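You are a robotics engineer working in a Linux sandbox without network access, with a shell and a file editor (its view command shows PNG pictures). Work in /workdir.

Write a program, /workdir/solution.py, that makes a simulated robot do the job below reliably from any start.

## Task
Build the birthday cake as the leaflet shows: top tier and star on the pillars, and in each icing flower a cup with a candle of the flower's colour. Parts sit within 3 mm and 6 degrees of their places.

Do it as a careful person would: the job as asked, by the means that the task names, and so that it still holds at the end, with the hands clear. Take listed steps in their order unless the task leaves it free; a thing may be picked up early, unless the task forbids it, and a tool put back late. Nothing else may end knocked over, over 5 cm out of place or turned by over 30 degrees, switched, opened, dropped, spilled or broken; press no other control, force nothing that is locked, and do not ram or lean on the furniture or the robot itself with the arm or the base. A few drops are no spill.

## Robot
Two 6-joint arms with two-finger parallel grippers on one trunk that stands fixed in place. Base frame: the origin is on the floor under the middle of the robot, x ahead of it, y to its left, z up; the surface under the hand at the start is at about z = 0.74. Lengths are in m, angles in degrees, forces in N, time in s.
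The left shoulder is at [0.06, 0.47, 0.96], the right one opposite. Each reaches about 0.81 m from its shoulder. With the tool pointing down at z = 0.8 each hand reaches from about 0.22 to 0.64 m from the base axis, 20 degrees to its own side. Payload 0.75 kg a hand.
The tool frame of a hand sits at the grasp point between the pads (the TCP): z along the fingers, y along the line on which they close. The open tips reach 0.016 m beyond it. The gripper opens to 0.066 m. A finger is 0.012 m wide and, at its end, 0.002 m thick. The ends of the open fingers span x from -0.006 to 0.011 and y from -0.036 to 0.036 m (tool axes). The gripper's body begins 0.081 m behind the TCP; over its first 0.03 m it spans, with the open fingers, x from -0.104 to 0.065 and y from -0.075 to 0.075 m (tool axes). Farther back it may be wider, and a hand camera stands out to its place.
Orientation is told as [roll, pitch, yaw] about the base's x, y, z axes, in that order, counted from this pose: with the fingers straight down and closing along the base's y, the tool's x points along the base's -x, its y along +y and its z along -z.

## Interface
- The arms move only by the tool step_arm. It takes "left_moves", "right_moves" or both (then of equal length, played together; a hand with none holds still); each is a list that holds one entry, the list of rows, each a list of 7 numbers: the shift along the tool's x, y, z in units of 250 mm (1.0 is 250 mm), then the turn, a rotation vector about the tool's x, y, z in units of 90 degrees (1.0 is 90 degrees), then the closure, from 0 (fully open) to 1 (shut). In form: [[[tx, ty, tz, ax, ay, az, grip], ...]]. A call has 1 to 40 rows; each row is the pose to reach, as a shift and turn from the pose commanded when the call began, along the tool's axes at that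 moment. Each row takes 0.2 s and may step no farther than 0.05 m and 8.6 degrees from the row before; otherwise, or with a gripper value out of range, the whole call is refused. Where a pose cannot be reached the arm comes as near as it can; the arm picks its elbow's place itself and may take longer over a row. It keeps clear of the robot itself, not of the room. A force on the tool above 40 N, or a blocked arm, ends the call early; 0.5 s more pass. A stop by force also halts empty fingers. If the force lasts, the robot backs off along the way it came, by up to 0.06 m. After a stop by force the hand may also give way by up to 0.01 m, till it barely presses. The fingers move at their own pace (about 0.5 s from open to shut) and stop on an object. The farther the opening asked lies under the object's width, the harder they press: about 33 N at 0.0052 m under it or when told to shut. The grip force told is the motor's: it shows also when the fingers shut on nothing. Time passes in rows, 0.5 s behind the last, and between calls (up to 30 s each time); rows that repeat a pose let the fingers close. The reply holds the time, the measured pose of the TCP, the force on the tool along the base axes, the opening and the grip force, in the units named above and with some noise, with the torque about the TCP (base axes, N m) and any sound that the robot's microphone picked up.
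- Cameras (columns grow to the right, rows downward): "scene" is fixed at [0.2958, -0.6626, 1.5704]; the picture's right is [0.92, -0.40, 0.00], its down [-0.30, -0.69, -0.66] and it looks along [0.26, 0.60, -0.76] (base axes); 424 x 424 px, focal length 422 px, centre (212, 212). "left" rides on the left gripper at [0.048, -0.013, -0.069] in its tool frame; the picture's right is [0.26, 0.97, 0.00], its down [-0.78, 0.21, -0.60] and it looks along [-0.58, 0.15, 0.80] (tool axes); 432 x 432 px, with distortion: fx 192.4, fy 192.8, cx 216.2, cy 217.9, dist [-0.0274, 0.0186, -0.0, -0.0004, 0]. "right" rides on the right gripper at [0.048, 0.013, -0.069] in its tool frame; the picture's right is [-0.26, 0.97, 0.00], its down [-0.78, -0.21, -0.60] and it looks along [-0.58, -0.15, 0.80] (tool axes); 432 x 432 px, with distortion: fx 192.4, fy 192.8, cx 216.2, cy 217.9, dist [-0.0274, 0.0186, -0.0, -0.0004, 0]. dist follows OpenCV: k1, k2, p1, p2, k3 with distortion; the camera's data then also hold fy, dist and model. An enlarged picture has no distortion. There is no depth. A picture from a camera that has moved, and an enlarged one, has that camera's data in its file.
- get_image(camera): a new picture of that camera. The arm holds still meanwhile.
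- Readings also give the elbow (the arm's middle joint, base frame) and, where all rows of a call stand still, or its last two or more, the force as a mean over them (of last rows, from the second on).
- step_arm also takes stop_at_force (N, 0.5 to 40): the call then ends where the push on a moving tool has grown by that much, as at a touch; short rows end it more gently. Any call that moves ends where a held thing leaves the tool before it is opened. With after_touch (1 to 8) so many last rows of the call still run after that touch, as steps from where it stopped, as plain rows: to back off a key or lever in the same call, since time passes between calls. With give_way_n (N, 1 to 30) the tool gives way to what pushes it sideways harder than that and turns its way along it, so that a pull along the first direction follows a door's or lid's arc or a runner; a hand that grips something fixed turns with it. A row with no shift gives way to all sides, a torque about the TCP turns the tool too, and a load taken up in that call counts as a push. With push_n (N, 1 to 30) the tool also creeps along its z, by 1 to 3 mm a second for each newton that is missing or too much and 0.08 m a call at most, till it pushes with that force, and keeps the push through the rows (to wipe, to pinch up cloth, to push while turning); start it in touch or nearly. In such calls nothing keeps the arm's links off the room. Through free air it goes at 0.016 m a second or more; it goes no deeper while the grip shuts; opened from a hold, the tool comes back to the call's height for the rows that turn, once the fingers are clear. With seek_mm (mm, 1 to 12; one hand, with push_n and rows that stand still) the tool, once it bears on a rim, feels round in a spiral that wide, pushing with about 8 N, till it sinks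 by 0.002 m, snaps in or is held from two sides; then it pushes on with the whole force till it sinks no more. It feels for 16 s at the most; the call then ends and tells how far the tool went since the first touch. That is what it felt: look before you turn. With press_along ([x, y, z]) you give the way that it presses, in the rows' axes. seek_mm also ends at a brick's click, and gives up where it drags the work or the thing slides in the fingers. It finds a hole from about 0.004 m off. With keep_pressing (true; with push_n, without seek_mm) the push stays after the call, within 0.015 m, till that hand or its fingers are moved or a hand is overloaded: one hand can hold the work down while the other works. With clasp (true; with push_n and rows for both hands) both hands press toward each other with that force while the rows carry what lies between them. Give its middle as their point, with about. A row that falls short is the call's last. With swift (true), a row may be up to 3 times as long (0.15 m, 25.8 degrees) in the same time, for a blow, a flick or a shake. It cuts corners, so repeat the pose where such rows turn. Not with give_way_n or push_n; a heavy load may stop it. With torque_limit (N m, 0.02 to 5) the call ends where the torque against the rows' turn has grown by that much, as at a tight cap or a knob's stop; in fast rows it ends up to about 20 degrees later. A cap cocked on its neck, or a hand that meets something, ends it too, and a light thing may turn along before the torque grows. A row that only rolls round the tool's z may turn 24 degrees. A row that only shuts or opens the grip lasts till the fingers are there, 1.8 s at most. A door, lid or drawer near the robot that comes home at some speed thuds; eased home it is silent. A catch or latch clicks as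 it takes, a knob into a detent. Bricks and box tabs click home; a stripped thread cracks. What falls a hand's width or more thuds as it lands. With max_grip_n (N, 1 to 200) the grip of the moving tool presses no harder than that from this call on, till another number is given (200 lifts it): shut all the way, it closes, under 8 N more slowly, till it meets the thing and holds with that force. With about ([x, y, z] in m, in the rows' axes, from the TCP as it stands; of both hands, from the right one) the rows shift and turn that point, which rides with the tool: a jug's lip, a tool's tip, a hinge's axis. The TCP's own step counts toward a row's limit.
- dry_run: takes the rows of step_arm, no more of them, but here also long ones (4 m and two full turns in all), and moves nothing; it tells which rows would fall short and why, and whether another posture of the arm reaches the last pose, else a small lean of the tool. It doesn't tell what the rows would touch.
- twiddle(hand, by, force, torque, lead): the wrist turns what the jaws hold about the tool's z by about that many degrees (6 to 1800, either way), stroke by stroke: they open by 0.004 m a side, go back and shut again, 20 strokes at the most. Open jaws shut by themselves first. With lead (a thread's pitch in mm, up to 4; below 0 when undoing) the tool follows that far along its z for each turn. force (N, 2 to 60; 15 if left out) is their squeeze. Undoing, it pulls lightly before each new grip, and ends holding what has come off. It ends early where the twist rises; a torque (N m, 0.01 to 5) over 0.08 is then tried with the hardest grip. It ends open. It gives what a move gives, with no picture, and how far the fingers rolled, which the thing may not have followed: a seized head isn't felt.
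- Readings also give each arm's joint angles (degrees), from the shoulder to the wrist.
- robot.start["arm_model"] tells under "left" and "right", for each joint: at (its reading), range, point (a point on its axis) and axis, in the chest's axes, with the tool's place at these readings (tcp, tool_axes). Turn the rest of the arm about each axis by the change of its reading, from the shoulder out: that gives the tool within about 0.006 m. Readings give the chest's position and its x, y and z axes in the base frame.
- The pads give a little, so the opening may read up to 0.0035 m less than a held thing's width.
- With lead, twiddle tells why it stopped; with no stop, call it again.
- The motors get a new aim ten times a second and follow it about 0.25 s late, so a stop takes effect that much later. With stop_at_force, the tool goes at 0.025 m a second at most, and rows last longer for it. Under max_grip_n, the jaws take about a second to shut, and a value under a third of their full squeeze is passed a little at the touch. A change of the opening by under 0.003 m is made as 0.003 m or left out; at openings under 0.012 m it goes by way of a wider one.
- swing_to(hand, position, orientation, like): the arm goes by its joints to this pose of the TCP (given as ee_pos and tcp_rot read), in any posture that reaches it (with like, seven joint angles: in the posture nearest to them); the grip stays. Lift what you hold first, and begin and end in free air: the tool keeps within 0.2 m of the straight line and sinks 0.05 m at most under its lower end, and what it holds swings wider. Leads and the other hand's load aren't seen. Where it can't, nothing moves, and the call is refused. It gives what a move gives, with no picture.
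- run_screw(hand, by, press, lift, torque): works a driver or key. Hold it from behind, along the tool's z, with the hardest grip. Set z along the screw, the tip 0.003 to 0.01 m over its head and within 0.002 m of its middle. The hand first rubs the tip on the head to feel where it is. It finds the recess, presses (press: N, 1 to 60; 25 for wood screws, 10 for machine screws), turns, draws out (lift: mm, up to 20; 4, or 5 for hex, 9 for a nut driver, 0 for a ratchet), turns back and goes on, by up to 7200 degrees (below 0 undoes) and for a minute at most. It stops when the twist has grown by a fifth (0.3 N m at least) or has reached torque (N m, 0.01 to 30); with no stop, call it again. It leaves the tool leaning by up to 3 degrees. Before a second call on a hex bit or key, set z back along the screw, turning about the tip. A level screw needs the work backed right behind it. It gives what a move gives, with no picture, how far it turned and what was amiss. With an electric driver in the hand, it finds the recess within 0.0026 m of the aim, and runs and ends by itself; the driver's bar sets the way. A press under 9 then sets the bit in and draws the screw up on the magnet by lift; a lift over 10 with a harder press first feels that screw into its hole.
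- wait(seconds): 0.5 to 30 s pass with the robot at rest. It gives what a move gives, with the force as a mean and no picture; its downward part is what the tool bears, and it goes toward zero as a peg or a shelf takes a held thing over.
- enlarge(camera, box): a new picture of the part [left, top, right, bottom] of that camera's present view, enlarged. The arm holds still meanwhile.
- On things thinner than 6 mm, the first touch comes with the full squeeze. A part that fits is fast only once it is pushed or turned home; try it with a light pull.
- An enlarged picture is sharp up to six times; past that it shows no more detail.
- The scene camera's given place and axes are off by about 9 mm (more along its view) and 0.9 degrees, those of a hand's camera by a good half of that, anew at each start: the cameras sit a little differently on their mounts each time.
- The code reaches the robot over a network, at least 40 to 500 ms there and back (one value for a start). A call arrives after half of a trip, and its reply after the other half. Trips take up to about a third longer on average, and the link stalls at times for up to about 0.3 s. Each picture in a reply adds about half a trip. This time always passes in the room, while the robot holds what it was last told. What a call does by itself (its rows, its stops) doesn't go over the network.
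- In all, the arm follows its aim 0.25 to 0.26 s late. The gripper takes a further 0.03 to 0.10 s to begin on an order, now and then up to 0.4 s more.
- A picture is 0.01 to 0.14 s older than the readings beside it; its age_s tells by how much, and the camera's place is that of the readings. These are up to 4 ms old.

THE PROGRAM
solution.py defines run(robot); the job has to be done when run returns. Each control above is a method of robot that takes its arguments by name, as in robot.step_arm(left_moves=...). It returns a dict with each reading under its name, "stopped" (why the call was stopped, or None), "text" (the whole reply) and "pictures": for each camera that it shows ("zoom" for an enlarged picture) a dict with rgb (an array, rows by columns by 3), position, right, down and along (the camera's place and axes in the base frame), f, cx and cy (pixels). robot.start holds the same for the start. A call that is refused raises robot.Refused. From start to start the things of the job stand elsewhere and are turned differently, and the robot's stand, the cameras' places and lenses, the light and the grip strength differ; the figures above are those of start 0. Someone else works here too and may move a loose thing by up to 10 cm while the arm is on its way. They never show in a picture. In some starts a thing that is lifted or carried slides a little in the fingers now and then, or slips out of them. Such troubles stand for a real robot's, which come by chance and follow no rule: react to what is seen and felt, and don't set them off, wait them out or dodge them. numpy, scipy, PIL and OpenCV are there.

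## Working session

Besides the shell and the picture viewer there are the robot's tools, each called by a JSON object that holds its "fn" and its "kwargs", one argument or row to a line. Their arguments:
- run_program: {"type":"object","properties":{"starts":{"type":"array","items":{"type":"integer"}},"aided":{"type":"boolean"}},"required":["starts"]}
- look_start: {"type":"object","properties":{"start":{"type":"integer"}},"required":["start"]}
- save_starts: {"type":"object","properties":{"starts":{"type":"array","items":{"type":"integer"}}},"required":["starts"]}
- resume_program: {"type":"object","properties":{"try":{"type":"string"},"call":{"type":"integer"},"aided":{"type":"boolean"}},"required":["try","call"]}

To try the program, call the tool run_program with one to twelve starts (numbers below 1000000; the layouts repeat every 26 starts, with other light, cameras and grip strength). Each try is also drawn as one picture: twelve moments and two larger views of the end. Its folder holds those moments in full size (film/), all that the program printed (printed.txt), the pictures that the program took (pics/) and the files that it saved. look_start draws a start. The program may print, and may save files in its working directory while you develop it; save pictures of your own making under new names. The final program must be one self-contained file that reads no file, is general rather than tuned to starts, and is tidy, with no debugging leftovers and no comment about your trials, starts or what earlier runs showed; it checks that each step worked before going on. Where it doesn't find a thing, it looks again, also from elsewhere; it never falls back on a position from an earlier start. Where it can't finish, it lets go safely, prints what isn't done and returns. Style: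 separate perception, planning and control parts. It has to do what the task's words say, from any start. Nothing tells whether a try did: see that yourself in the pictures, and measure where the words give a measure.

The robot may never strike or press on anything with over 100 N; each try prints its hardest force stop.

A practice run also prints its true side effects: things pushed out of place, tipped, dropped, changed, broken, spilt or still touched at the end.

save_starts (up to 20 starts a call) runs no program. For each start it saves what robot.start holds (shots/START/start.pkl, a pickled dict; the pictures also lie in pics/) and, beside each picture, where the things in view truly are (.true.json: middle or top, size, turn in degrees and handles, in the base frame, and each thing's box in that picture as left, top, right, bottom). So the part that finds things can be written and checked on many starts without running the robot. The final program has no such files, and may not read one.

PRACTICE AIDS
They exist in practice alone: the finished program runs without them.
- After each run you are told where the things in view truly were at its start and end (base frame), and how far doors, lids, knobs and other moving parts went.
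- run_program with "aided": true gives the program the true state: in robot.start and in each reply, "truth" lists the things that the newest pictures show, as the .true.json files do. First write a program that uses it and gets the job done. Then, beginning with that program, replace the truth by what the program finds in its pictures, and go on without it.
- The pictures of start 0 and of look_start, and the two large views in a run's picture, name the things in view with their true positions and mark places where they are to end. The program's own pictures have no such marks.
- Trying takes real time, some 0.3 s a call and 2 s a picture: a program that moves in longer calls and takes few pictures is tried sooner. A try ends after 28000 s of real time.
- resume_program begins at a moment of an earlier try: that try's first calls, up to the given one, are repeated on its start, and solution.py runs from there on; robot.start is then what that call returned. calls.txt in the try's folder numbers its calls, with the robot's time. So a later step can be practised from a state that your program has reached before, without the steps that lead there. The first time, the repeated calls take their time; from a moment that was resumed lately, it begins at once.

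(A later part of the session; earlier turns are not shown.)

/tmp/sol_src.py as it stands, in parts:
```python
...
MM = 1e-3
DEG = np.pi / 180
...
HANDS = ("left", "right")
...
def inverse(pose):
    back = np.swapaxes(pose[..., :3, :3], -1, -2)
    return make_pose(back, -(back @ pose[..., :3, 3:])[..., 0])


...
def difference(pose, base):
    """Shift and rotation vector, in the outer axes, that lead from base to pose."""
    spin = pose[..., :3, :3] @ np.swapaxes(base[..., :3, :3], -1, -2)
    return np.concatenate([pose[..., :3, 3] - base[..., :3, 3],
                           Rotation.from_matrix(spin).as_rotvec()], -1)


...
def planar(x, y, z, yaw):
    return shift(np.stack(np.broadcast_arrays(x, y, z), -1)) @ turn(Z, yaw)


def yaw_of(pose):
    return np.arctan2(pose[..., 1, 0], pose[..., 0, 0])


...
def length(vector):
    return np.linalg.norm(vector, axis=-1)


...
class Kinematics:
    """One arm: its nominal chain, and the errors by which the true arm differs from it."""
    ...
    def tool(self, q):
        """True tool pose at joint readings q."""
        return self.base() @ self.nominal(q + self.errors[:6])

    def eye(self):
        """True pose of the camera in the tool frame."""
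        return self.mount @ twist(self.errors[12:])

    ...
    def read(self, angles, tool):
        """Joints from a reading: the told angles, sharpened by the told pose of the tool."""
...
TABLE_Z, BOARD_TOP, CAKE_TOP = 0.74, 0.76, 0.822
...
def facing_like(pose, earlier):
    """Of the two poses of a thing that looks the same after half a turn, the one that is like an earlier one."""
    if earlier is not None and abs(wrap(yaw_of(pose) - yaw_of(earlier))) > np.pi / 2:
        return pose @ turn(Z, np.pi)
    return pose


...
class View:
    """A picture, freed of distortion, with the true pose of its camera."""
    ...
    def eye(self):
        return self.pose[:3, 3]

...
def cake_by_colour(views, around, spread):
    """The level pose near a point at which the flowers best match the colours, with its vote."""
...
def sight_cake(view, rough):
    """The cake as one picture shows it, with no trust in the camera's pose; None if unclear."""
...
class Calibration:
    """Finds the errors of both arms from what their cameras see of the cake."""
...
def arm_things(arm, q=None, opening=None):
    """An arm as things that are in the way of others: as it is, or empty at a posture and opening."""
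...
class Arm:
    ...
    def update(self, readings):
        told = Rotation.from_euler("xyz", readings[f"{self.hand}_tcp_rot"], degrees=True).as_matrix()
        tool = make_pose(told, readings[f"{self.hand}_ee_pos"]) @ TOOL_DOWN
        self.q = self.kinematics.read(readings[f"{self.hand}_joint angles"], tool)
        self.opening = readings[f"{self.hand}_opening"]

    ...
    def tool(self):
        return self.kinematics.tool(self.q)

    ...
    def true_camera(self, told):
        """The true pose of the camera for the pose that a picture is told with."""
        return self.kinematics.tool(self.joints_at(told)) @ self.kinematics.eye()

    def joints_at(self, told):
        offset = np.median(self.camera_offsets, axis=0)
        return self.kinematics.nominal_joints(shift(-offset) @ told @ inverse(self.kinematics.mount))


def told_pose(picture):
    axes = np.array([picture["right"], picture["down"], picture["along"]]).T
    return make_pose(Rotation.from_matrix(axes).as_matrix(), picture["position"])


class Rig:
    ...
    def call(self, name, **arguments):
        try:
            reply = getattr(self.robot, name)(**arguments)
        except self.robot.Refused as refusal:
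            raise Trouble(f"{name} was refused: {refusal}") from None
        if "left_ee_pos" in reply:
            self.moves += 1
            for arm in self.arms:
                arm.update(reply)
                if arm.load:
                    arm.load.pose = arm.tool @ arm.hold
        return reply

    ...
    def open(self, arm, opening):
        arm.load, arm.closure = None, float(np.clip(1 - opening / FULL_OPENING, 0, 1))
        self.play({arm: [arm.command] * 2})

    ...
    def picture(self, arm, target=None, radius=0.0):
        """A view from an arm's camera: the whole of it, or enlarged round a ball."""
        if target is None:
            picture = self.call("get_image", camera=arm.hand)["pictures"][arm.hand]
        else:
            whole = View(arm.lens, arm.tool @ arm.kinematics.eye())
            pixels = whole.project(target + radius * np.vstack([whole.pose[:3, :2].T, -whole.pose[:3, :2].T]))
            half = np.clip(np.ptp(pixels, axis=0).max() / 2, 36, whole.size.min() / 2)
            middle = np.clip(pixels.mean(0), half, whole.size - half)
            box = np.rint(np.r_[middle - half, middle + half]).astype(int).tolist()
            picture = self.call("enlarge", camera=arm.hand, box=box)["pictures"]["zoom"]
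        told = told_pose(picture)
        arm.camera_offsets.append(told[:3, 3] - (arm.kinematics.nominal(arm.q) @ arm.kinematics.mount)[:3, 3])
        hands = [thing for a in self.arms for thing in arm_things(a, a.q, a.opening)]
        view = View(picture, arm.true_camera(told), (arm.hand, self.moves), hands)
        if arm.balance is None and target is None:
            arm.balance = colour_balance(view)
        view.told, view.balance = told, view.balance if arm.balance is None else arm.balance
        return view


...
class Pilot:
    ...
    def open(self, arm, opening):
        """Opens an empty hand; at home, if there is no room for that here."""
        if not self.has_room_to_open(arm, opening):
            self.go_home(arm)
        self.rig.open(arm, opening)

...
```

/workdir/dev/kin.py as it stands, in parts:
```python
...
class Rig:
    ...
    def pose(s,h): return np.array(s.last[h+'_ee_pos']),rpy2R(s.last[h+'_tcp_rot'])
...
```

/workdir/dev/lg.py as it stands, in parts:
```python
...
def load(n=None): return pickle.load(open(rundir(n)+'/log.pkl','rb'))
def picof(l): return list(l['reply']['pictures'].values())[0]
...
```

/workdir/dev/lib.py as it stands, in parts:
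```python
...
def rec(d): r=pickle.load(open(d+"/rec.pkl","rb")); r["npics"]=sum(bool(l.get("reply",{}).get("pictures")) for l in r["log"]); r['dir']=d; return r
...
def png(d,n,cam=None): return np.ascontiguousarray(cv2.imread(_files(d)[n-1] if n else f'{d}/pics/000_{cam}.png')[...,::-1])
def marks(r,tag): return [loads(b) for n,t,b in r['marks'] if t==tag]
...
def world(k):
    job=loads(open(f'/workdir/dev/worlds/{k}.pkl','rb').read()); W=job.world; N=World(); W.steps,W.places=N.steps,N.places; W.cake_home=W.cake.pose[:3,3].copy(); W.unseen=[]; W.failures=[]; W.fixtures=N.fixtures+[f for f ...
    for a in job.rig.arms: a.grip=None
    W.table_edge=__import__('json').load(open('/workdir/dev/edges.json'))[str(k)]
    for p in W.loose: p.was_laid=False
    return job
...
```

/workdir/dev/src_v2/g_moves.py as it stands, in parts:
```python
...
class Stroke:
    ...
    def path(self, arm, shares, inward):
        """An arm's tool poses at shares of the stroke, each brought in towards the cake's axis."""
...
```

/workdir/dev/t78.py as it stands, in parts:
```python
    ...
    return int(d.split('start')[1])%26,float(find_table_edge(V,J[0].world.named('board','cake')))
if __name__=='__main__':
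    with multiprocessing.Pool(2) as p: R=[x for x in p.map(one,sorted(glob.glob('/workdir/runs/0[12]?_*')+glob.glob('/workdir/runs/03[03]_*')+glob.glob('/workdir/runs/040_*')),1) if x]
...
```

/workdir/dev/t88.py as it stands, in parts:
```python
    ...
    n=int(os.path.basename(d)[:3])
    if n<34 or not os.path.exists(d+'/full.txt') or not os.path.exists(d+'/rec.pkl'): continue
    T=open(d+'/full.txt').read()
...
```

```bash
cd /workdir; cat src/c_fitting.py; grep -n "class Calibration" -A75 src/d_finding.py
```

```text
# ======================================================================================
# Perception: pictures, and fitting models to their edges
# ======================================================================================

class View:
    """A picture, freed of distortion, with the true pose of its camera."""

    def __init__(self, picture, pose, station=None, occluders=()):
        self.pose, self.station, self.occluders = pose, station, list(occluders)
        self.balance = np.ones(3)    # gains that take out the camera's colour cast
        self.lens = np.array([[picture["f"], 0, picture["cx"] - 0.5],
                              [0, picture.get("fy", picture["f"]), picture["cy"] - 0.5], [0, 0, 1]])
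        self.focal, self.rgb = picture["f"], np.ascontiguousarray(picture["rgb"])
        if picture.get("dist") is not None:
            self.rgb = cv2.undistort(self.rgb, self.lens, np.asarray(picture["dist"], float))
        self.size = np.array(self.rgb.shape[1::-1])
        self.smooth = cv2.GaussianBlur(self.rgb.astype(np.float32), (0, 0), 0.9)

    @property
    def eye(self):
        return self.pose[:3, 3]

    def project(self, points):
        local = (points - self.eye) @ self.pose[:3, :3]
        return local[..., :2] / np.maximum(local[..., 2:], 1e-3) * np.diag(self.lens)[:2] + self.lens[:2, 2]

    def slopes(self, points):
        """Change of the pixel of each point with its position (2 x 3 for each)."""
        local = (points - self.eye) @ self.pose[:3, :3]
        right, down, along = self.pose[:3, :3].T
        depth = np.maximum(local[:, 2:], 1e-3)
        rows = [right - along * local[:, :1] / depth, down - along * local[:, 1:2] / depth]
        return np.stack(rows, 1) * self.focal / depth[:, None]

    def scale(self, point):
        """Pixels to the metre at a point."""
        return self.focal / max((point - self.eye) @ self.pose[:3, 2], 1e-2)

    def contains(self, pixels, margin=2):
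        return ((pixels >= margin) & (pixels <= self.size - 1 - margin)).all(-1)

    def lookup(self, image, pixels):
        """Values of an image at pixels (rows x columns x 2); zero outside."""
        pixels = np.clip(pixels, -9, 9999).astype(np.float32)
        return cv2.remap(image, pixels[..., 0], pixels[..., 1], cv2.INTER_LINEAR)

    def covered_by(self, things):
        """Mask of the pixels within the outlines of things."""
        mask = np.zeros(self.rgb.shape[:2], np.uint8)
        for thing in things:
            points = apply(thing.pose, thing.shape.corners)
            points = points[(points - self.eye) @ self.pose[:3, 2] > 5 * MM]
            if len(points) > 2:
                cv2.fillConvexPoly(mask, cv2.convexHull(self.project(points).astype(np.int32)), 1)
        return cv2.dilate(mask, np.ones((7, 7), np.uint8)) > 0

    def edge_field(self):
        """Thin edges of the picture, each as its strength times (cos, sin) of twice its normal."""
        light = self.smooth.mean(2, keepdims=True) + 12
        gx, gy = (contrast(cv2.Sobel(self.smooth, cv2.CV_32F, dx, 1 - dx, scale=1 / 8), light)
                  for dx in (1, 0))
        doubled = np.dstack([(gx * gx - gy * gy).sum(2), 2 * (gx * gy).sum(2)])
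        steepness, normal = np.sqrt(length(doubled)), bearing(doubled) / 2
        step = np.dstack([np.cos(normal), np.sin(normal)])
        grid = np.dstack(np.meshgrid(*map(np.arange, self.size)))
        ahead, behind = (self.lookup(steepness, grid + s * step) for s in (1, -1))
        crest = (steepness >= ahead) & (steepness > behind)
        return (unit(doubled) * (crest * edge_strength(steepness))[..., None]).astype(np.float32)


def contrast(change, light):
    """A change of colour relative to the light there; hue counts more than brightness."""
    grey = change.mean(-1, keepdims=True)
    return (2.5 * change - 1.9 * grey) / light


def edge_strength(steepness):
    return steepness ** 2 / (steepness ** 2 + 0.03 ** 2)


RAY_STEPS = np.r_[np.geomspace(0.7, 18, 26), np.arange(20, 160, 2.2)] * MM


def visible_edges(thing, view, scenery):
    """Edge points of a thing that a view should show, with their pixels and normals there."""
    points, along = thing.shape.edges(apply(inverse(thing.pose), view.eye))
    points, along = apply(thing.pose, points), along @ thing.pose[:3, :3].T
    pixels = view.project(points)
    keep = view.contains(pixels) & (points[:, 2] > TABLE_Z - 2 * MM)
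    points, along, pixels = points[keep], along[keep], pixels[keep]
    steps = np.minimum(RAY_STEPS, 0.8 * length(view.eye - points)[:, None])
    rays = points[:, None] + unit(view.eye - points)[:, None] * steps[..., None]
    keep = clearance([thing], rays, 0.0).min(1) > -0.15 * MM
    others = [t for t in [*scenery, *view.occluders] if t is not thing]
    keep[keep] = clearance(others, rays[keep], 0.0).min(1) > -0.6 * MM
    points, along, pixels = points[keep], along[keep], pixels[keep]
    slopes = view.slopes(points)
    direction = (slopes @ along[..., None])[..., 0]
    weights = np.clip(length(direction) * length(view.eye - points) / view.focal, 0, 1)
    normals = unit(direction)[:, ::-1] * [1, -1]
    return points, pixels, normals, slopes, weights


def edges_across(view, pixels, normals, reach):
    """Offsets and strengths of the picture's edges along the normal through each pixel."""
    offsets = np.arange(-reach - 2, reach + 3)
    line = pixels[:, None] + normals[:, None] * offsets[:, None]
    side = 1.2 * (normals[:, ::-1] * [1, -1])[:, None]
    colours = sum(view.lookup(view.smooth, line + s * side) for s in (-1, 0, 1)) / 3
    light = cv2.blur(colours.mean(2), (5, 1), borderType=cv2.BORDER_REPLICATE)[:, 1:-1] + 12
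    change = length(contrast(colours[:, 2:] - colours[:, :-2], 2.0))
    before, here, after = change[:, :-2], change[:, 1:-1], change[:, 2:]
    crest = (here >= before) & (here > after) & view.contains(line[:, 2:-2], 4)
    fine = (after - before) / np.maximum(2 * (2 * here - before - after), 1e-6)
    return offsets[2:-2] + fine * crest, crest * edge_strength(here / light[:, 1:-1])


class Guess:
    """A thing whose pose is to be fitted, and how far it may plausibly lie from that pose."""

    def __init__(self, thing, position, angle, axes=np.eye(3), pivot=None):
        self.thing, self.expected = thing, thing.pose.copy()
        self.pivot = thing.shape.centre if pivot is None else apply(inverse(thing.pose), pivot)
        spread = np.r_[np.broadcast_to(position, 3) * MM, np.broadcast_to(angle, 3) * DEG]
        frame = np.kron(np.eye(2), axes)
        self.stiffness = frame @ np.diag(spread ** -2.0) @ frame.T
        self.score, self.seen, self.information = 0.0, 0, np.zeros((6, 6))

    def departure(self):
        at = shift(self.pivot)
        return difference(self.thing.pose @ at, self.expected @ at)

    def doubt(self, point):
        """How far the fit leaves a point of the thing undetermined sideways."""
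        lever = np.c_[np.eye(3), -np.cross(np.eye(3), self.thing.pose[:3, :3] @ (point - self.pivot))][:2]
        return np.sqrt(np.linalg.eigvalsh(lever @ np.linalg.inv(self.information + self.stiffness) @ lever.T).max())


def refine(guesses, views, scenery, tolerance=1.2 * MM, drift=0.05 * DEG):
    """Moves the guessed things until their edges lie on the edges of the pictures.

    The camera of each station may turn by about the drift (one for all, or one each); the poses
    that the cameras settle at are returned. A guess then holds the share of its visible edge
    points that were met (score), their number (seen) and what they tell.
    """
    stations = list({view.station: None for view in views})
    first, size = 6 * len(guesses), 6 * len(guesses) + 3 * len(stations)
    given, turned = [view.pose for view in views], np.zeros((len(stations), 3))
    for width in tolerance * np.array([1.0, 0.6, 0.35, 0.15, 0.0]):
        blocks = []
        for (g, guess), view in itertools.product(enumerate(guesses), views):
            points, pixels, normals, slopes, weights = visible_edges(guess.thing, view, scenery)
            if len(points) < 5:
                continue
            scale = view.scale(points.mean(0))
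            finest = max(0.7, 0.15 * MM * scale)
            spread = max(width * scale, finest)
            offsets, strengths = edges_across(view, pixels, normals, int(2.5 * spread) + 2)
            push = (normals[:, None] @ slopes)[:, 0]
            rows = np.zeros((len(points), size))
            pivot = apply(guess.thing.pose, guess.pivot)
            rows[:, 6 * g:6 * g + 6] = np.c_[push, np.cross(points - pivot, push)]
            s = first + 3 * stations.index(view.station)
            rows[:, s:s + 3] = -np.cross(points - view.eye, push)
            blocks.append((g, rows, offsets, strengths, weights, spread, finest))
        prior = np.diag(np.r_[np.zeros(first), np.repeat(np.broadcast_to(drift, len(stations)), 3) ** -2])
        for g, guess in enumerate(guesses):
            prior[6 * g:6 * g + 6, 6 * g:6 * g + 6] = guess.stiffness
        away = np.concatenate([guess.departure() for guess in guesses] + [turned.ravel()])
        step = np.zeros(size)
        for _ in range(5):
            system, wanted, tally = np.zeros((size, size)), np.zeros(size), np.zeros((len(guesses), 2))
            for g, rows, offsets, strengths, weights, spread, finest in blocks:
                misses = offsets - (rows @ step)[:, None]
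                pulls = strengths * np.exp(-0.5 * (misses / spread) ** 2)
                total = pulls.sum(1) + 1e-9
                trust = weights * total / (total + 0.15) / (2 * finest) ** 2
                system += rows.T @ (rows * trust[:, None])
                wanted += rows.T @ (trust * (pulls * offsets).sum(1) / total)
                met = (strengths * (np.abs(misses) < 1.6 * finest)).max(1)
                tally[g] += weights @ np.minimum(met / 0.35, 1), weights.sum()
            step = np.linalg.solve(system + prior, wanted - prior @ away)
        turned += step[first:].reshape(-1, 3)
        for g, guess in enumerate(guesses):
            own = slice(6 * g, 6 * g + 6)
            guess.thing.pose = nudged(guess.thing.pose, step[own], apply(guess.thing.pose, guess.pivot))
            guess.score, guess.seen = tally[g, 0] / (tally[g, 1] + 5), tally[g, 1]
            guess.information = system[own, own]
        for view, pose in zip(views, given):
            view.pose = nudged(pose, np.r_[0, 0, 0, turned[stations.index(view.station)]])
    settled = [view.pose for view in views]
    for view, pose in zip(views, given):
        view.pose = pose
    return settled


def overlays(shape, poses, offsets, view, scenery, blur):
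    """How many edge points overlay a picture's edges, for each pose shifted by each offset, and how many show."""
    width = max(1.0, blur * view.scale(apply(poses[0], shape.centre)))
    field = cv2.GaussianBlur(view.edge_field(), (0, 0), width) * width * 2.5
    votes, shown = np.zeros((len(poses), len(offsets))), np.zeros((len(poses), 1))
    for index, pose in enumerate(poses):
        _, pixels, normals, slopes, weights = visible_edges(Thing("", shape, pose), view, scenery)
        some = slice(None, None, 1 + len(pixels) // 130)
        if len(pixels):
            found = view.lookup(field, pixels[some, None] + np.swapaxes(slopes[some] @ offsets.T, 1, 2))
            angle = 2 * bearing(normals[some])[:, None]
            overlay = np.minimum(found[..., 0] * np.cos(angle) + found[..., 1] * np.sin(angle), 0.8)
            votes[index], shown[index] = weights[some] @ overlay * some.step, weights.sum()
    return votes, shown


def best_matches(shape, poses, offsets, views, scenery, blur, count=3):
    """The poses, each shifted by one of the offsets, whose edges best overlay the pictures."""
    votes, shown = map(sum, zip(*(overlays(shape, poses, offsets, view, scenery, blur) for view in views)))
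    shares = votes / (shown + 5)
    return [shift(offsets[shares[index].argmax()]) @ poses[index] for index in np.argsort(-shares.max(1))[:count]]
361:class Calibration:
362-    """Finds the errors of both arms from what their cameras see of the cake."""
363-
364-    FLOOR = np.diag(np.repeat([0.1 * MM, 0.03 * DEG], 3) ** 2)
365-
366-    def __init__(self, arms):
367-        self.arms, self.sightings, self.cakes = arms, [], []
368-
369-    def add(self, arm, view, guess, moved):
370-        """Takes in a sighting; one of a cake that has moved counts as one of another cake."""
371-        if moved:
372-            self.cakes.append([*guess.thing.pose[:2, 3], yaw_of(guess.thing.pose)])
373-        doubt = np.linalg.inv(guess.information + guess.stiffness) + self.FLOOR
374-        self.sightings.append((arm, view.told, inverse(view.pose) @ guess.thing.pose,
375-                               np.linalg.cholesky(np.linalg.inv(doubt)).T, len(self.cakes) - 1))
376-
377-    def solve(self):
378-        """Sets the arms' errors, and returns the cake's latest pose."""
379-        groups = []
380-        for arm in self.arms:
381-            own = [s[1:] for s in self.sightings if s[0] is arm]
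382-            if own:
383-                told, seen, weights, which = map(np.array, zip(*own))
384-                groups.append((arm.kinematics, arm.joints_at(told), seen, weights, which))
385-
386-        def misfits(values):
387-            for arm, errors in zip(self.arms, values[:36].reshape(2, 18)):
388-                arm.kinematics.errors = errors * Kinematics.SPREAD
389-            x, y, yaw = values[36:].reshape(-1, 3).T
390-            cakes, out = planar(x, y, CAKE_TOP, yaw), [values[:36]]
391-            for kinematics, q, seen, weights, which in groups:
392-                off = difference(kinematics.tool(q) @ kinematics.eye() @ seen, cakes[which])
393-                off = (weights @ off[..., None])[..., 0]
394-                out.append((off / (1 + (off ** 2).mean(1, keepdims=True) / 9) ** 0.25).ravel())
395-            return np.concatenate(out)
396-
397-        start = np.concatenate([arm.kinematics.errors / Kinematics.SPREAD for arm in self.arms] + self.cakes)
398-        values = least_squares(misfits, start, x_scale="jac", max_nfev=25).x
399-        misfits(values)
400-        self.cakes = list(values[36:].reshape(-1, 3))
401-        return planar(*self.cakes[-1][:2], CAKE_TOP, self.cakes[-1][2])
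```

```bash
cd /workdir/dev; cat > t89.py <<'E'
from lib import *
for d in sorted(glob.glob('/workdir/runs/0*')):
    n=int(os.path.basename(d)[:3])
    if n not in(45,46,51): continue
    r=rec(d); job=marks(r,'surveyed')[0]
    print(os.path.basename(d)[:12].ljust(13),*['|'+' '.join(f'{v:5.1f}' for v in np.r_[a.kinematics.errors[6:9]/MM,a.kinematics.errors[12:15]/MM]) for a in job.rig.arms],'cake z %.1f'%((job.world.cake.pose[2,3]-CAKE_TOP)/MM))
E
python3 t89.py
```

```text
045_start104  |  0.3  -0.4   0.9   0.7   2.0  -7.1 | -0.3   0.4  -1.2  -0.5  -3.8   5.2 cake z 0.0
045_start111  |  0.1  -3.4  -0.9  -1.9  -6.5   8.4 | -0.1   3.4  -1.2  -2.6   4.3  -3.5 cake z 0.0
045_start112  |  0.5   0.8  -1.4   4.2   0.2  -0.2 | -0.5  -0.8   0.2   0.8  -1.1  -8.9 cake z 0.0
045_start113  | -0.4  -4.3  -2.1   0.2  -1.7   0.1 |  0.4   4.2  -0.2  -3.3   4.4   2.4 cake z 0.0
045_start116  | -0.2  -0.2  -0.4   0.0   2.1  -6.3 |  0.2   0.2  -1.0   2.1   1.1  -2.1 cake z 0.0
045_start126  |  0.1  -0.7   0.1  -5.2  -1.1   0.2 | -0.1   0.7   0.7   3.1   2.0  -6.7 cake z 0.0
045_start20   | -0.2  -2.0  -1.5  -2.5  -0.1   9.4 |  0.2   2.0   0.3  -1.3   4.2  -3.3 cake z 0.0
045_start201  |  0.0   0.3  -0.4  -5.8   0.3 -11.8 | -0.0  -0.3  -1.3  -0.5   0.2  -9.6 cake z 0.0
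045_start201  | -0.1   1.1  -1.9   1.7   2.5  -1.2 |  0.1  -1.1  -0.5  -3.8   1.9  -2.2 cake z 0.0
045_start204  | -0.3  -1.0  -1.7   3.7  -0.1   6.8 |  0.3   1.0  -0.6  -2.7  -1.1   5.1 cake z 0.0
045_start205  |  0.1  -0.9   0.2   2.1  -1.4  -2.8 | -0.1   0.9  -0.4  -2.8  -3.6  -6.5 cake z 0.0
045_start72   | -0.2  -1.8  -0.2   1.4  -1.5  -0.9 |  0.2   1.8   0.1  -1.2   3.6   2.9 cake z 0.0
046_start131  | -0.1  -1.1  -0.9   5.9   2.2  -4.0 |  0.1   1.1   0.0   0.0   0.5 -11.6 cake z 0.0
046_start132  |  0.0   0.9   0.3   0.5  -3.0  10.3 | -0.0  -0.9  -0.5   0.6   4.6   0.7 cake z 0.0
046_start135  |  0.2   1.1   0.1   3.8   5.4  -0.7 | -0.2  -1.1   0.6  -6.3   4.0  -3.1 cake z 0.0
046_start136  |  0.2   3.1  -0.2  -0.5  -2.2  -9.4 | -0.1  -3.1  -0.6  -3.4   0.9   4.5 cake z 0.0
046_start140  |  0.1  -0.8   0.1   1.0  -0.4   2.4 | -0.1   0.8  -0.3  -0.2   2.8   3.8 cake z 0.0
046_start143  |  0.1   2.5  -0.2   2.9  -1.7   2.0 | -0.0  -2.5  -0.3   0.3   0.5  -0.1 cake z 0.0
046_start144  | -0.6   0.1  -1.3   3.3   3.3   0.9 |  0.6  -0.1  -2.6   5.8   3.2  -3.0 cake z 0.0
046_start145  | -0.0  -0.8   0.2  -1.0  -3.5   7.9 |  0.0   0.8  -0.3  -7.2  -0.8  12.0 cake z 0.0
046_start146  |  0.3   0.1   0.6  -2.3   5.7  -5.7 | -0.3  -0.1  -0.6  -6.0   3.4  -0.5 cake z 0.0
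046_start149  |  0.2  -3.4  -0.4   1.1   1.2  -1.8 | -0.2   3.4  -1.2  -6.1   0.8   4.4 cake z 0.0
046_start201  | -0.1   1.6  -1.0   1.7   2.1  -0.4 |  0.1  -1.6   0.0  -3.7   1.7  -2.1 cake z 0.0
046_start72   | -0.2  -2.1  -0.1   1.3  -1.4  -1.0 |  0.2   2.1   0.2  -1.0   3.2   3.0 cake z 0.0
051_start158  |  0.0   0.9   0.0   2.2  -2.6   5.2 | -0.0  -0.9  -0.5   1.9   6.3  -7.9 cake z 0.0
051_start162  |  0.2   3.1  -1.3   2.7  -3.9  -1.9 | -0.2  -3.1  -1.0   1.3   7.3   5.1 cake z 0.0
051_start166  |  0.1  -0.6  -0.5  -5.0  -2.9   2.7 | -0.1   0.6  -0.5  -0.9  -0.2   5.7 cake z 0.0
051_start167  |  0.0   0.2  -0.7  -2.6  -2.2   1.0 | -0.0  -0.2  -0.3  -3.8  -2.1  -1.5 cake z 0.0
051_start169  |  0.0   2.7  -0.7   0.9   1.5   4.9 |  0.0  -2.7   0.8  -4.7  -3.3  -0.1 cake z 0.0
051_start170  | -0.6   0.5  -0.3   3.0   2.1   6.2 |  0.6  -0.5  -2.5  -2.5   0.6   2.5 cake z 0.0
051_start174  | -0.2  -1.0   0.1   0.3  -2.0  11.1 |  0.2   1.0  -1.5   0.4  -3.2  -4.5 cake z 0.0
051_start176  | -0.2  -1.5  -1.0   1.1   0.0  -0.4 |  0.2   1.5   0.1   2.7   0.1   0.5 cake z 0.0
051_start177  |  0.0   0.9   1.0  -0.6  -2.5   2.7 | -0.0  -0.9  -4.5   4.1   0.9 -19.5 cake z 0.0
051_start178  |  0.1  -0.9  -0.5   0.6   3.0  -0.5 | -0.1   0.9   0.8   1.8   1.5   4.4 cake z 0.0
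051_start180  | -0.3   0.0  -0.0  -3.7   3.1 -11.9 |  0.3  -0.0  -0.8   1.6   0.4  -3.0 cake z 0.0
051_start181  | -0.3  -0.4  -0.5  -2.0  -0.5   1.9 |  0.4   0.4  -0.4   2.1   5.9   1.2 cake z 0.0
```

```bash
cd /workdir/dev; grep -n "def sight_cake" -B2 -A22 ../src/d_finding.py; cat t86.py | head -50; cat t87.py | head -40
```

```text
347-
348-
349:def sight_cake(view, rough):
350-    """The cake as one picture shows it, with no trust in the camera's pose; None if unclear."""
351-    poses = rough @ turn(Z, np.array([-3, 0, 3]) * DEG)
352-    guesses = []
353-    for pose in best_matches(CAKE, poses, offset_grid(8 * MM, 1.5 * MM), [view], [], 2 * MM, 2):
354-        guesses.append(Guess(Thing("cake", CAKE, pose), 20, 5, pivot=pose[:3, 3]))
355-        for tolerance in (4 * MM, 1.5 * MM):
356-            refine(guesses[-1:], [view], [], tolerance, drift=1e-6)
357-    best = max(guesses, key=lambda guess: guess.score)
358-    return best if best.score > 0.7 and best.seen > 130 else None
359-
360-
361-class Calibration:
362-    """Finds the errors of both arms from what their cameras see of the cake."""
363-
364-    FLOOR = np.diag(np.repeat([0.1 * MM, 0.03 * DEG], 3) ** 2)
365-
366-    def __init__(self, arms):
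367-        self.arms, self.sightings, self.cakes = arms, [], []
368-
369-    def add(self, arm, view, guess, moved):
370-        """Takes in a sighting; one of a cake that has moved counts as one of another cake."""
371-        if moved:
from lib import *
ims=[];lab=[]
for d in sorted(glob.glob('/workdir/runs/046_*')):
    r=rec(d); M=[(n,loads(b)) for n,t,b in r['marks'] if t=='view']
    for hand in('left','right'):
        for n,(tag,v,things) in M:
            if tag!='confirm' or v.station[0]!=hand: continue
            F=[t for t in v.occluders if t.name=='finger' and length(t.pose[:3,3]-v.eye)<.11]
            tips=[apply(f.pose,np.array([[0,0,16],[8.5,0,16],[8.5,2,16],[0,2,16]])*MM) for f in F]
            px=[v.project(t) for t in tips]
            if all(v.contains(p,20).all() for p in px) and length(tips[0][0]-tips[1][0])<.03:
                unslim(v,d); k=v.scale(tips[0][0])*MM; row=[]
                for f,p in zip(F,px):
                    c=p.mean(0); s=20/k
                    A=np.array([[s,0,130-s*c[0]],[0,s,130-s*c[1]]]); im=cv2.warpAffine(bright(v.rgb,.5),A,(260,260),flags=cv2.INTER_CUBIC)
                    for z in(16,10,4):
                        lo,hi,th=FINGER.solids[0].limits(z*MM)
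                        q=v.project(apply(f.pose,np.array([[lo,0,z*MM],[hi,0,z*MM],[hi,th,z*MM],[lo,th,z*MM]])))@A[:,:2].T+A[:,2]
                        cv2.polylines(im,[np.rint(q).astype(np.int32)],True,(0,255,0) if z==16 else (0,120,255),1,cv2.LINE_AA)
                    ims.append(im); lab.append(f'{d[-4:]} {hand} {n}')
                break
sheet(ims,'/workdir/pics/o.png',8,230,lab)
from lib import *
d=rdir(49); r=rec(d); job=marks(r,'surveyed')[0]; W=job.world
for f in W.fixtures: print(f.name,f.pose[:3,3],yaw_of(f.pose)/DEG)
job=marks(r,'move')[0]; W=job.world; arm=job.rig.arms[1]
job.pilot.zones.append(Thing('zone',LOW_THINGS,np.eye(4)))
for mid,sp,di in (((.415,-.015),.13,(.18,.22)),((.415,-.015),.25,(.24,.3))):
    Q=covering_viewpoints(arm,np.r_[mid,BOARD_TOP],sp,di,job.pilot.obstacles(arm),4); print(len(Q),[ (arm.kinematics.tool(q)@arm.kinematics.eye())[:3,3] for q in Q])
```

```bash
cd /workdir/dev; cat > t90.py <<'E'
from lib import *
import re
# replay the calibration pictures of the runs; cache the sightings
def replay(d):
    r=rec(d); T=open(d+'/full.txt').read(); end=int(re.findall(r'(\d+) calibrated',T)[2])
    job=marks(r,'surveyed')[0]; arms=job.rig.arms; out=[]; cake=None
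    for i,l in enumerate(r['log'][:end]):
        p=l.get('reply',{})
        if 'left_ee_pos' in p:
            for a in arms: a.update(p)
        elif p.get('pictures'):
            pic=dict(picof(l)); pic['rgb']=png(d,pic['rgb']); arm=arms[l['args']['camera']=='right']; told=told_pose(pic)
            view=View(pic,arm.true_camera(told),(arm.hand,i),[t for a in arms for t in arm_things(a,a.q,a.opening)]); view.told=told; view.balance=arm.balance
            match,rough=cake_by_colour([view],job.world.cake.pose[:3,3],.12)
            g=sight_cake(view,facing_like(rough,job.world.cake.pose)) if match>.35 else None
            if g: out.append(dict(hand=arm.hand,q=arm.joints_at(told),told=told,seen=inverse(view.pose)@g.thing.pose,info=g.information+g.stiffness,pose=g.thing.pose,whole=l['name']=='get_image',call=i+1))
    return out,[a.kinematics.errors.copy() for a in arms]
if __name__=='__main__':
    k=int(sys.argv[1]); R={}
    for d in [d for d in sorted(glob.glob('/workdir/runs/0*')) if int(os.path.basename(d)[:3]) in(45,46,51)][k::2]:
        R[os.path.basename(d)]=replay(d)
    pickle.dump(R,open(f'cal_{k}.pkl','wb'))
E
time (OMP_NUM_THREADS=1 python3 t90.py 0 & OMP_NUM_THREADS=1 python3 t90.py 1; wait)
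```

```text
real	2m23.991s
user	4m33.327s
sys	0m8.951s
```

```bash
cd /workdir/dev; cat > t91.py <<'E'
from lib import *
R={**pickle.load(open('cal_0.pkl','rb')),**pickle.load(open('cal_1.pkl','rb'))}
FLOOR=Calibration.FLOOR
def solve(sight,start,SP,scale_sd=0,floor=FLOOR):
    K=[Kinematics(h) for h in HANDS]
    # cakes: cluster
    cakes=[];which=[]
    for s in sight:
        p=s['pose']
        if not cakes or length(p[:2,3]-cakes[-1][:2])>.012: cakes.append(np.r_[p[:2,3],yaw_of(p)])
        which.append(len(cakes)-1)
    which=np.array(which); G=[]
    for k,h in zip(K,HANDS):
        m=np.array([s['hand']==h for s in sight]); own=[s for s in sight if s['hand']==h]
        G.append((k,np.array([s['q'] for s in own]),np.array([s['seen'] for s in own]),np.array([np.linalg.cholesky(np.linalg.inv(np.linalg.inv(s['info'])+floor)).T for s in own]),which[m]))
    def mis(v,raw=False):
        x,y,yaw=v[38:].reshape(-1,3).T; C=planar(x,y,CAKE_TOP,yaw); out=[v[:38]]; offs=[]
        for n,(k,q,seen,w,wh) in enumerate(G):
            k.errors=v[18*n:18*n+18]*SP
            sc=seen.copy(); sc[:,2,3]*=1+v[36+n]*scale_sd
            off=difference(k.tool(q)@k.eye()@sc,C[wh]); offs.append(off); off=(w@off[...,None])[...,0]
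            out.append((off/(1+(off**2).mean(1,keepdims=True)/9)**.25).ravel())
        return offs if raw else np.concatenate(out)
    v0=np.r_[np.concatenate([np.clip(e/SP,-3,3) for e in start]),0,0,np.concatenate(cakes)]
    res=least_squares(mis,v0,x_scale='jac',max_nfev=40); offs=mis(res.x,True)
    cov=np.linalg.inv(res.jac.T@res.jac)
    return [k.errors.copy() for k in K],res,offs,cov
if __name__=='__main__':
    A=Kinematics.SPREAD.copy(); B=A.copy(); B[14]=8*MM; C=B.copy(); C[8]=.2*MM; D=C.copy(); D[6:9]=.2*MM; E=D.copy(); E[9:12]=.02*DEG
    tot=0
    for name in sorted(R):
        sight,start=R[name]; row=[]; line=name[:13].ljust(14)+str(len(sight))
        for SP,ss in((A,0),(B,0),(C,0),(D,0),(E,0),(C,.01)):
            e,res,offs,cov=solve(sight,start,SP,ss); row.append(2*res.cost)
            line+=' |%4.0f'%(2*res.cost)+''.join(' %4.1f %5.1f'%(x[8]/MM,x[14]/MM) if SP[8]>MM else ' %5.1f'%(x[14]/MM) for x in e)+(' s %.1f %.1f'%tuple(res.x[36:38]) if ss else '')
        print(line); tot=tot+np.array(row)
    print(tot/len(R))
E
OMP_NUM_THREADS=1 python3 t91.py
```

```text
045_start104  22 | 176  0.7  -7.1 -1.3   5.2 | 171  0.7  -7.2 -1.3   5.2 | 178  -7.3   5.3 | 179  -7.2   5.3 | 187  -7.2   5.1 | 177  -7.4   5.6 s 0.1 -0.2
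045_start111  22 | 366 -0.9   8.4 -1.4  -3.5 | 360 -0.9   8.4 -1.4  -3.5 | 368   8.5  -3.4 | 401   8.6  -3.3 | 444   8.0  -3.5 | 364   8.5  -2.5 s -0.0 -0.4
045_start112  22 | 111 -1.4  -0.2  0.3  -8.9 | 105 -1.4  -0.2  0.3  -9.0 | 111  -0.0  -9.0 | 115  -0.1  -9.0 | 132  -0.2  -9.1 | 110   0.3  -9.1 s -0.1 0.1
045_start113  22 | 465 -2.3   0.1 -0.3   2.4 | 465 -2.3   0.1 -0.3   2.4 | 472   0.4   2.4 | 519   0.8   2.5 | 565  -0.1   2.2 | 461   2.1   3.5 s -0.8 -0.5
045_start116  22 |  47 -0.5  -6.2 -1.2  -2.1 |  44 -0.5  -6.3 -1.2  -2.1 |  49  -6.2  -2.0 |  49  -6.2  -2.0 |  72  -6.4  -2.2 |  47  -5.7  -1.6 s -0.2 -0.2
045_start126  22 |  50 -0.2   0.2  0.6  -6.7 |  47 -0.2   0.2  0.5  -6.7 |  48   0.2  -6.7 |  49   0.3  -6.7 | 121   0.4  -6.4 |  47   0.4  -6.6 s -0.1 -0.0
045_start20   22 |  72 -1.7   9.4  0.3  -3.3 |  66 -1.7   9.5  0.3  -3.3 |  73   9.6  -3.3 |  87   9.7  -3.3 | 118   9.3  -3.4 |  73   9.8  -3.3 s -0.1 -0.0
045_start2013 22 |  60 -0.6 -11.8 -1.3  -9.6 |  45 -0.6 -11.8 -1.3  -9.6 |  55 -11.8  -9.6 |  57 -11.8  -9.6 |  59 -11.8  -9.6 |  48 -11.4  -8.5 s -0.2 -0.5
045_start2019 22 |  68 -1.9  -1.2 -0.5  -2.2 |  68 -1.9  -1.2 -0.5  -2.2 |  78  -1.0  -2.2 |  86  -1.1  -2.2 | 158  -1.6  -1.9 |  76   0.1  -1.8 s -0.5 -0.2
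045_start2046 22 |  89 -1.9   6.8 -0.8   5.1 |  84 -1.9   6.8 -0.8   5.1 |  95   7.0   5.1 |  98   7.0   5.1 | 165   6.8   4.9 |  95   7.2   4.8 s -0.1 0.1
045_start2057 22 |  68 -0.0  -2.8 -0.5  -6.5 |  65 -0.1  -2.8 -0.5  -6.5 |  66  -2.8  -6.5 |  70  -2.8  -6.5 |  96  -2.9  -6.7 |  63  -2.1  -6.0 s -0.3 -0.2
045_start72   27 |  81 -0.4  -0.9  0.1   2.9 |  80 -0.4  -0.9  0.1   2.9 |  81  -0.9   2.9 |  90  -0.8   3.0 | 103  -1.1   3.1 |  78  -0.9   3.5 s -0.0 -0.3
046_start131  22 |  64 -1.4  -4.0 -0.1 -11.6 |  54 -1.4  -4.0 -0.1 -11.6 |  61  -3.9 -11.6 |  66  -3.9 -11.6 |  96  -4.2 -11.7 |  61  -4.1 -11.6 s 0.1 0.0
046_start132  22 |  64 -0.1  10.3 -0.5   0.7 |  57 -0.1  10.3 -0.5   0.7 |  59  10.3   0.8 |  67  10.3   0.8 | 125  10.4   0.9 |  56   9.9   1.2 s 0.2 -0.2
046_start135  22 | 126 -0.1  -0.7  0.6  -3.1 | 125 -0.1  -0.7  0.6  -3.1 | 126  -0.7  -3.1 | 138  -0.6  -3.2 | 152  -0.6  -3.2 | 124  -0.2  -3.6 s -0.3 0.2
046_start136  22 | 162 -0.4  -9.4 -0.6   4.5 | 155 -0.4  -9.4 -0.6   4.6 | 157  -9.4   4.6 | 226  -9.5   4.5 | 270  -9.3   4.6 | 154  -9.2   3.9 s -0.1 0.3
046_start140  22 |  83  0.1   2.4 -0.3   3.8 |  82  0.1   2.4 -0.3   3.8 |  83   2.4   3.8 |  86   2.4   3.8 | 117   2.5   3.7 |  83   2.3   3.7 s 0.0 0.0
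046_start143  22 | 251 -0.3   2.0 -0.4  -0.1 | 250 -0.2   2.0 -0.4  -0.1 | 251   2.1  -0.1 | 276   2.0  -0.2 | 329   1.7  -0.6 | 249   1.7  -0.7 s 0.2 0.3
046_start144  22 | 232 -1.4   0.9 -2.7  -3.0 | 231 -1.4   0.9 -2.7  -3.0 | 267   1.0  -2.9 | 268   1.0  -2.9 | 340   0.8  -2.7 | 264   0.9  -2.2 s 0.1 -0.3
046_start145  22 | 121  0.2   7.9 -0.3  12.0 | 107  0.2   7.9 -0.3  12.0 | 108   7.9  12.0 | 111   7.9  12.1 | 117   7.6  12.2 | 107   8.2  12.0 s -0.2 0.0
046_start146  22 | 167  0.5  -5.7 -0.6  -0.5 | 165  0.5  -5.8 -0.6  -0.5 | 167  -5.8  -0.5 | 167  -5.8  -0.5 | 189  -5.6  -0.6 | 166  -5.1  -0.5 s -0.3 0.0
046_start149  22 | 183 -0.4  -1.8 -1.2   4.4 | 182 -0.4  -1.8 -1.2   4.4 | 190  -1.8   4.5 | 292  -1.5   4.5 | 366  -2.0   4.6 | 189  -2.3   4.6 s 0.2 -0.1
046_start2019 22 |  57 -1.0  -0.4 -0.0  -2.1 |  57 -1.0  -0.4 -0.0  -2.1 |  60  -0.3  -2.1 |  71  -0.5  -2.1 | 142  -1.0  -1.9 |  59   0.2  -2.2 s -0.2 0.0
046_start72   22 |  59 -0.4  -1.0  0.0   3.0 |  58 -0.4  -1.0  0.0   3.0 |  59  -1.0   3.0 |  72  -1.0   3.0 |  85  -1.2   3.0 |  59  -0.9   3.0 s -0.0 0.0
051_start158  22 |  56 -0.1   5.2 -0.5  -7.9 |  50 -0.1   5.2 -0.5  -7.9 |  52   5.2  -7.9 |  59   5.1  -7.9 | 156   5.1  -8.0 |  50   5.3  -7.5 s -0.0 -0.2
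051_start162  22 | 106 -1.4  -1.9 -1.3   5.1 | 104 -1.4  -1.9 -1.3   5.1 | 116  -1.8   5.1 | 185  -1.9   5.0 | 222  -1.3   5.0 | 114  -1.3   5.3 s -0.3 -0.1
051_start166  22 |  50 -0.5   2.7 -0.5   5.7 |  47 -0.5   2.8 -0.5   5.7 |  49   2.8   5.7 |  52   2.8   5.7 | 106   3.0   5.8 |  47   2.6   6.3 s 0.1 -0.3
051_start167  22 |  49 -0.8   1.0 -0.5  -1.5 |  49 -0.8   1.0 -0.5  -1.5 |  52   1.0  -1.5 |  52   1.0  -1.5 |  62   1.0  -1.6 |  50   1.3  -1.2 s -0.2 -0.2
051_start169  22 |  75 -0.9   4.9  0.7  -0.1 |  73 -0.9   4.9  0.7  -0.1 |  77   5.0  -0.1 | 111   4.9  -0.1 | 151   5.0  -0.4 |  75   5.3   0.7 s -0.2 -0.4
051_start170  22 | 252 -0.4   6.2 -2.4   2.5 | 249 -0.4   6.3 -2.4   2.5 | 272   6.3   2.7 | 275   6.3   2.7 | 348   5.9   3.0 | 269   6.6   3.6 s -0.2 -0.4
051_start174  22 | 111  0.1  11.1 -1.6  -4.5 | 102  0.1  11.1 -1.6  -4.5 | 111  11.1  -4.4 | 114  11.1  -4.4 | 265  10.6  -4.6 | 110  10.9  -3.9 s 0.1 -0.2
051_start176  22 |  55 -1.2  -0.4 -0.0   0.5 |  55 -1.2  -0.4 -0.0   0.5 |  59  -0.3   0.5 |  66  -0.3   0.5 |  87  -0.5   0.5 |  58  -0.0   0.8 s -0.1 -0.1
051_start177  22 | 140  1.0   2.7 -3.7 -19.6 | 114  1.0   2.7 -3.7 -19.6 | 188   2.7 -19.5 | 210   2.6 -19.6 | 232   3.0 -19.6 | 183   3.2 -18.4 s -0.3 -0.5
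051_start178  22 |  54 -0.5  -0.5  0.7   4.5 |  53 -0.5  -0.5  0.7   4.5 |  55  -0.5   4.4 |  57  -0.5   4.5 | 113  -0.5   4.6 |  55  -0.7   4.4 s 0.1 0.0
051_start180  22 |  98 -0.2 -11.9 -1.0  -3.0 |  88 -0.2 -12.0 -1.0  -3.0 |  91 -12.0  -3.0 |  91 -12.0  -3.0 | 172 -12.0  -3.0 |  91 -11.6  -2.9 s -0.2 -0.0
051_start181  22 | 115 -0.7   1.9 -0.3   1.2 | 115 -0.7   1.9 -0.3   1.2 | 116   1.9   1.2 | 117   1.9   1.2 | 132   1.6   1.3 | 115   1.6   1.5 s 0.2 -0.2
[121.778 117.31  124.957 139.717 183.066 122.995]
```

```bash
cd /workdir/dev; sed "s#runs/046_\*#runs/051_start17[0467]#" t86.py > t92.py; python3 t92.py
```

```text
(no output)
```

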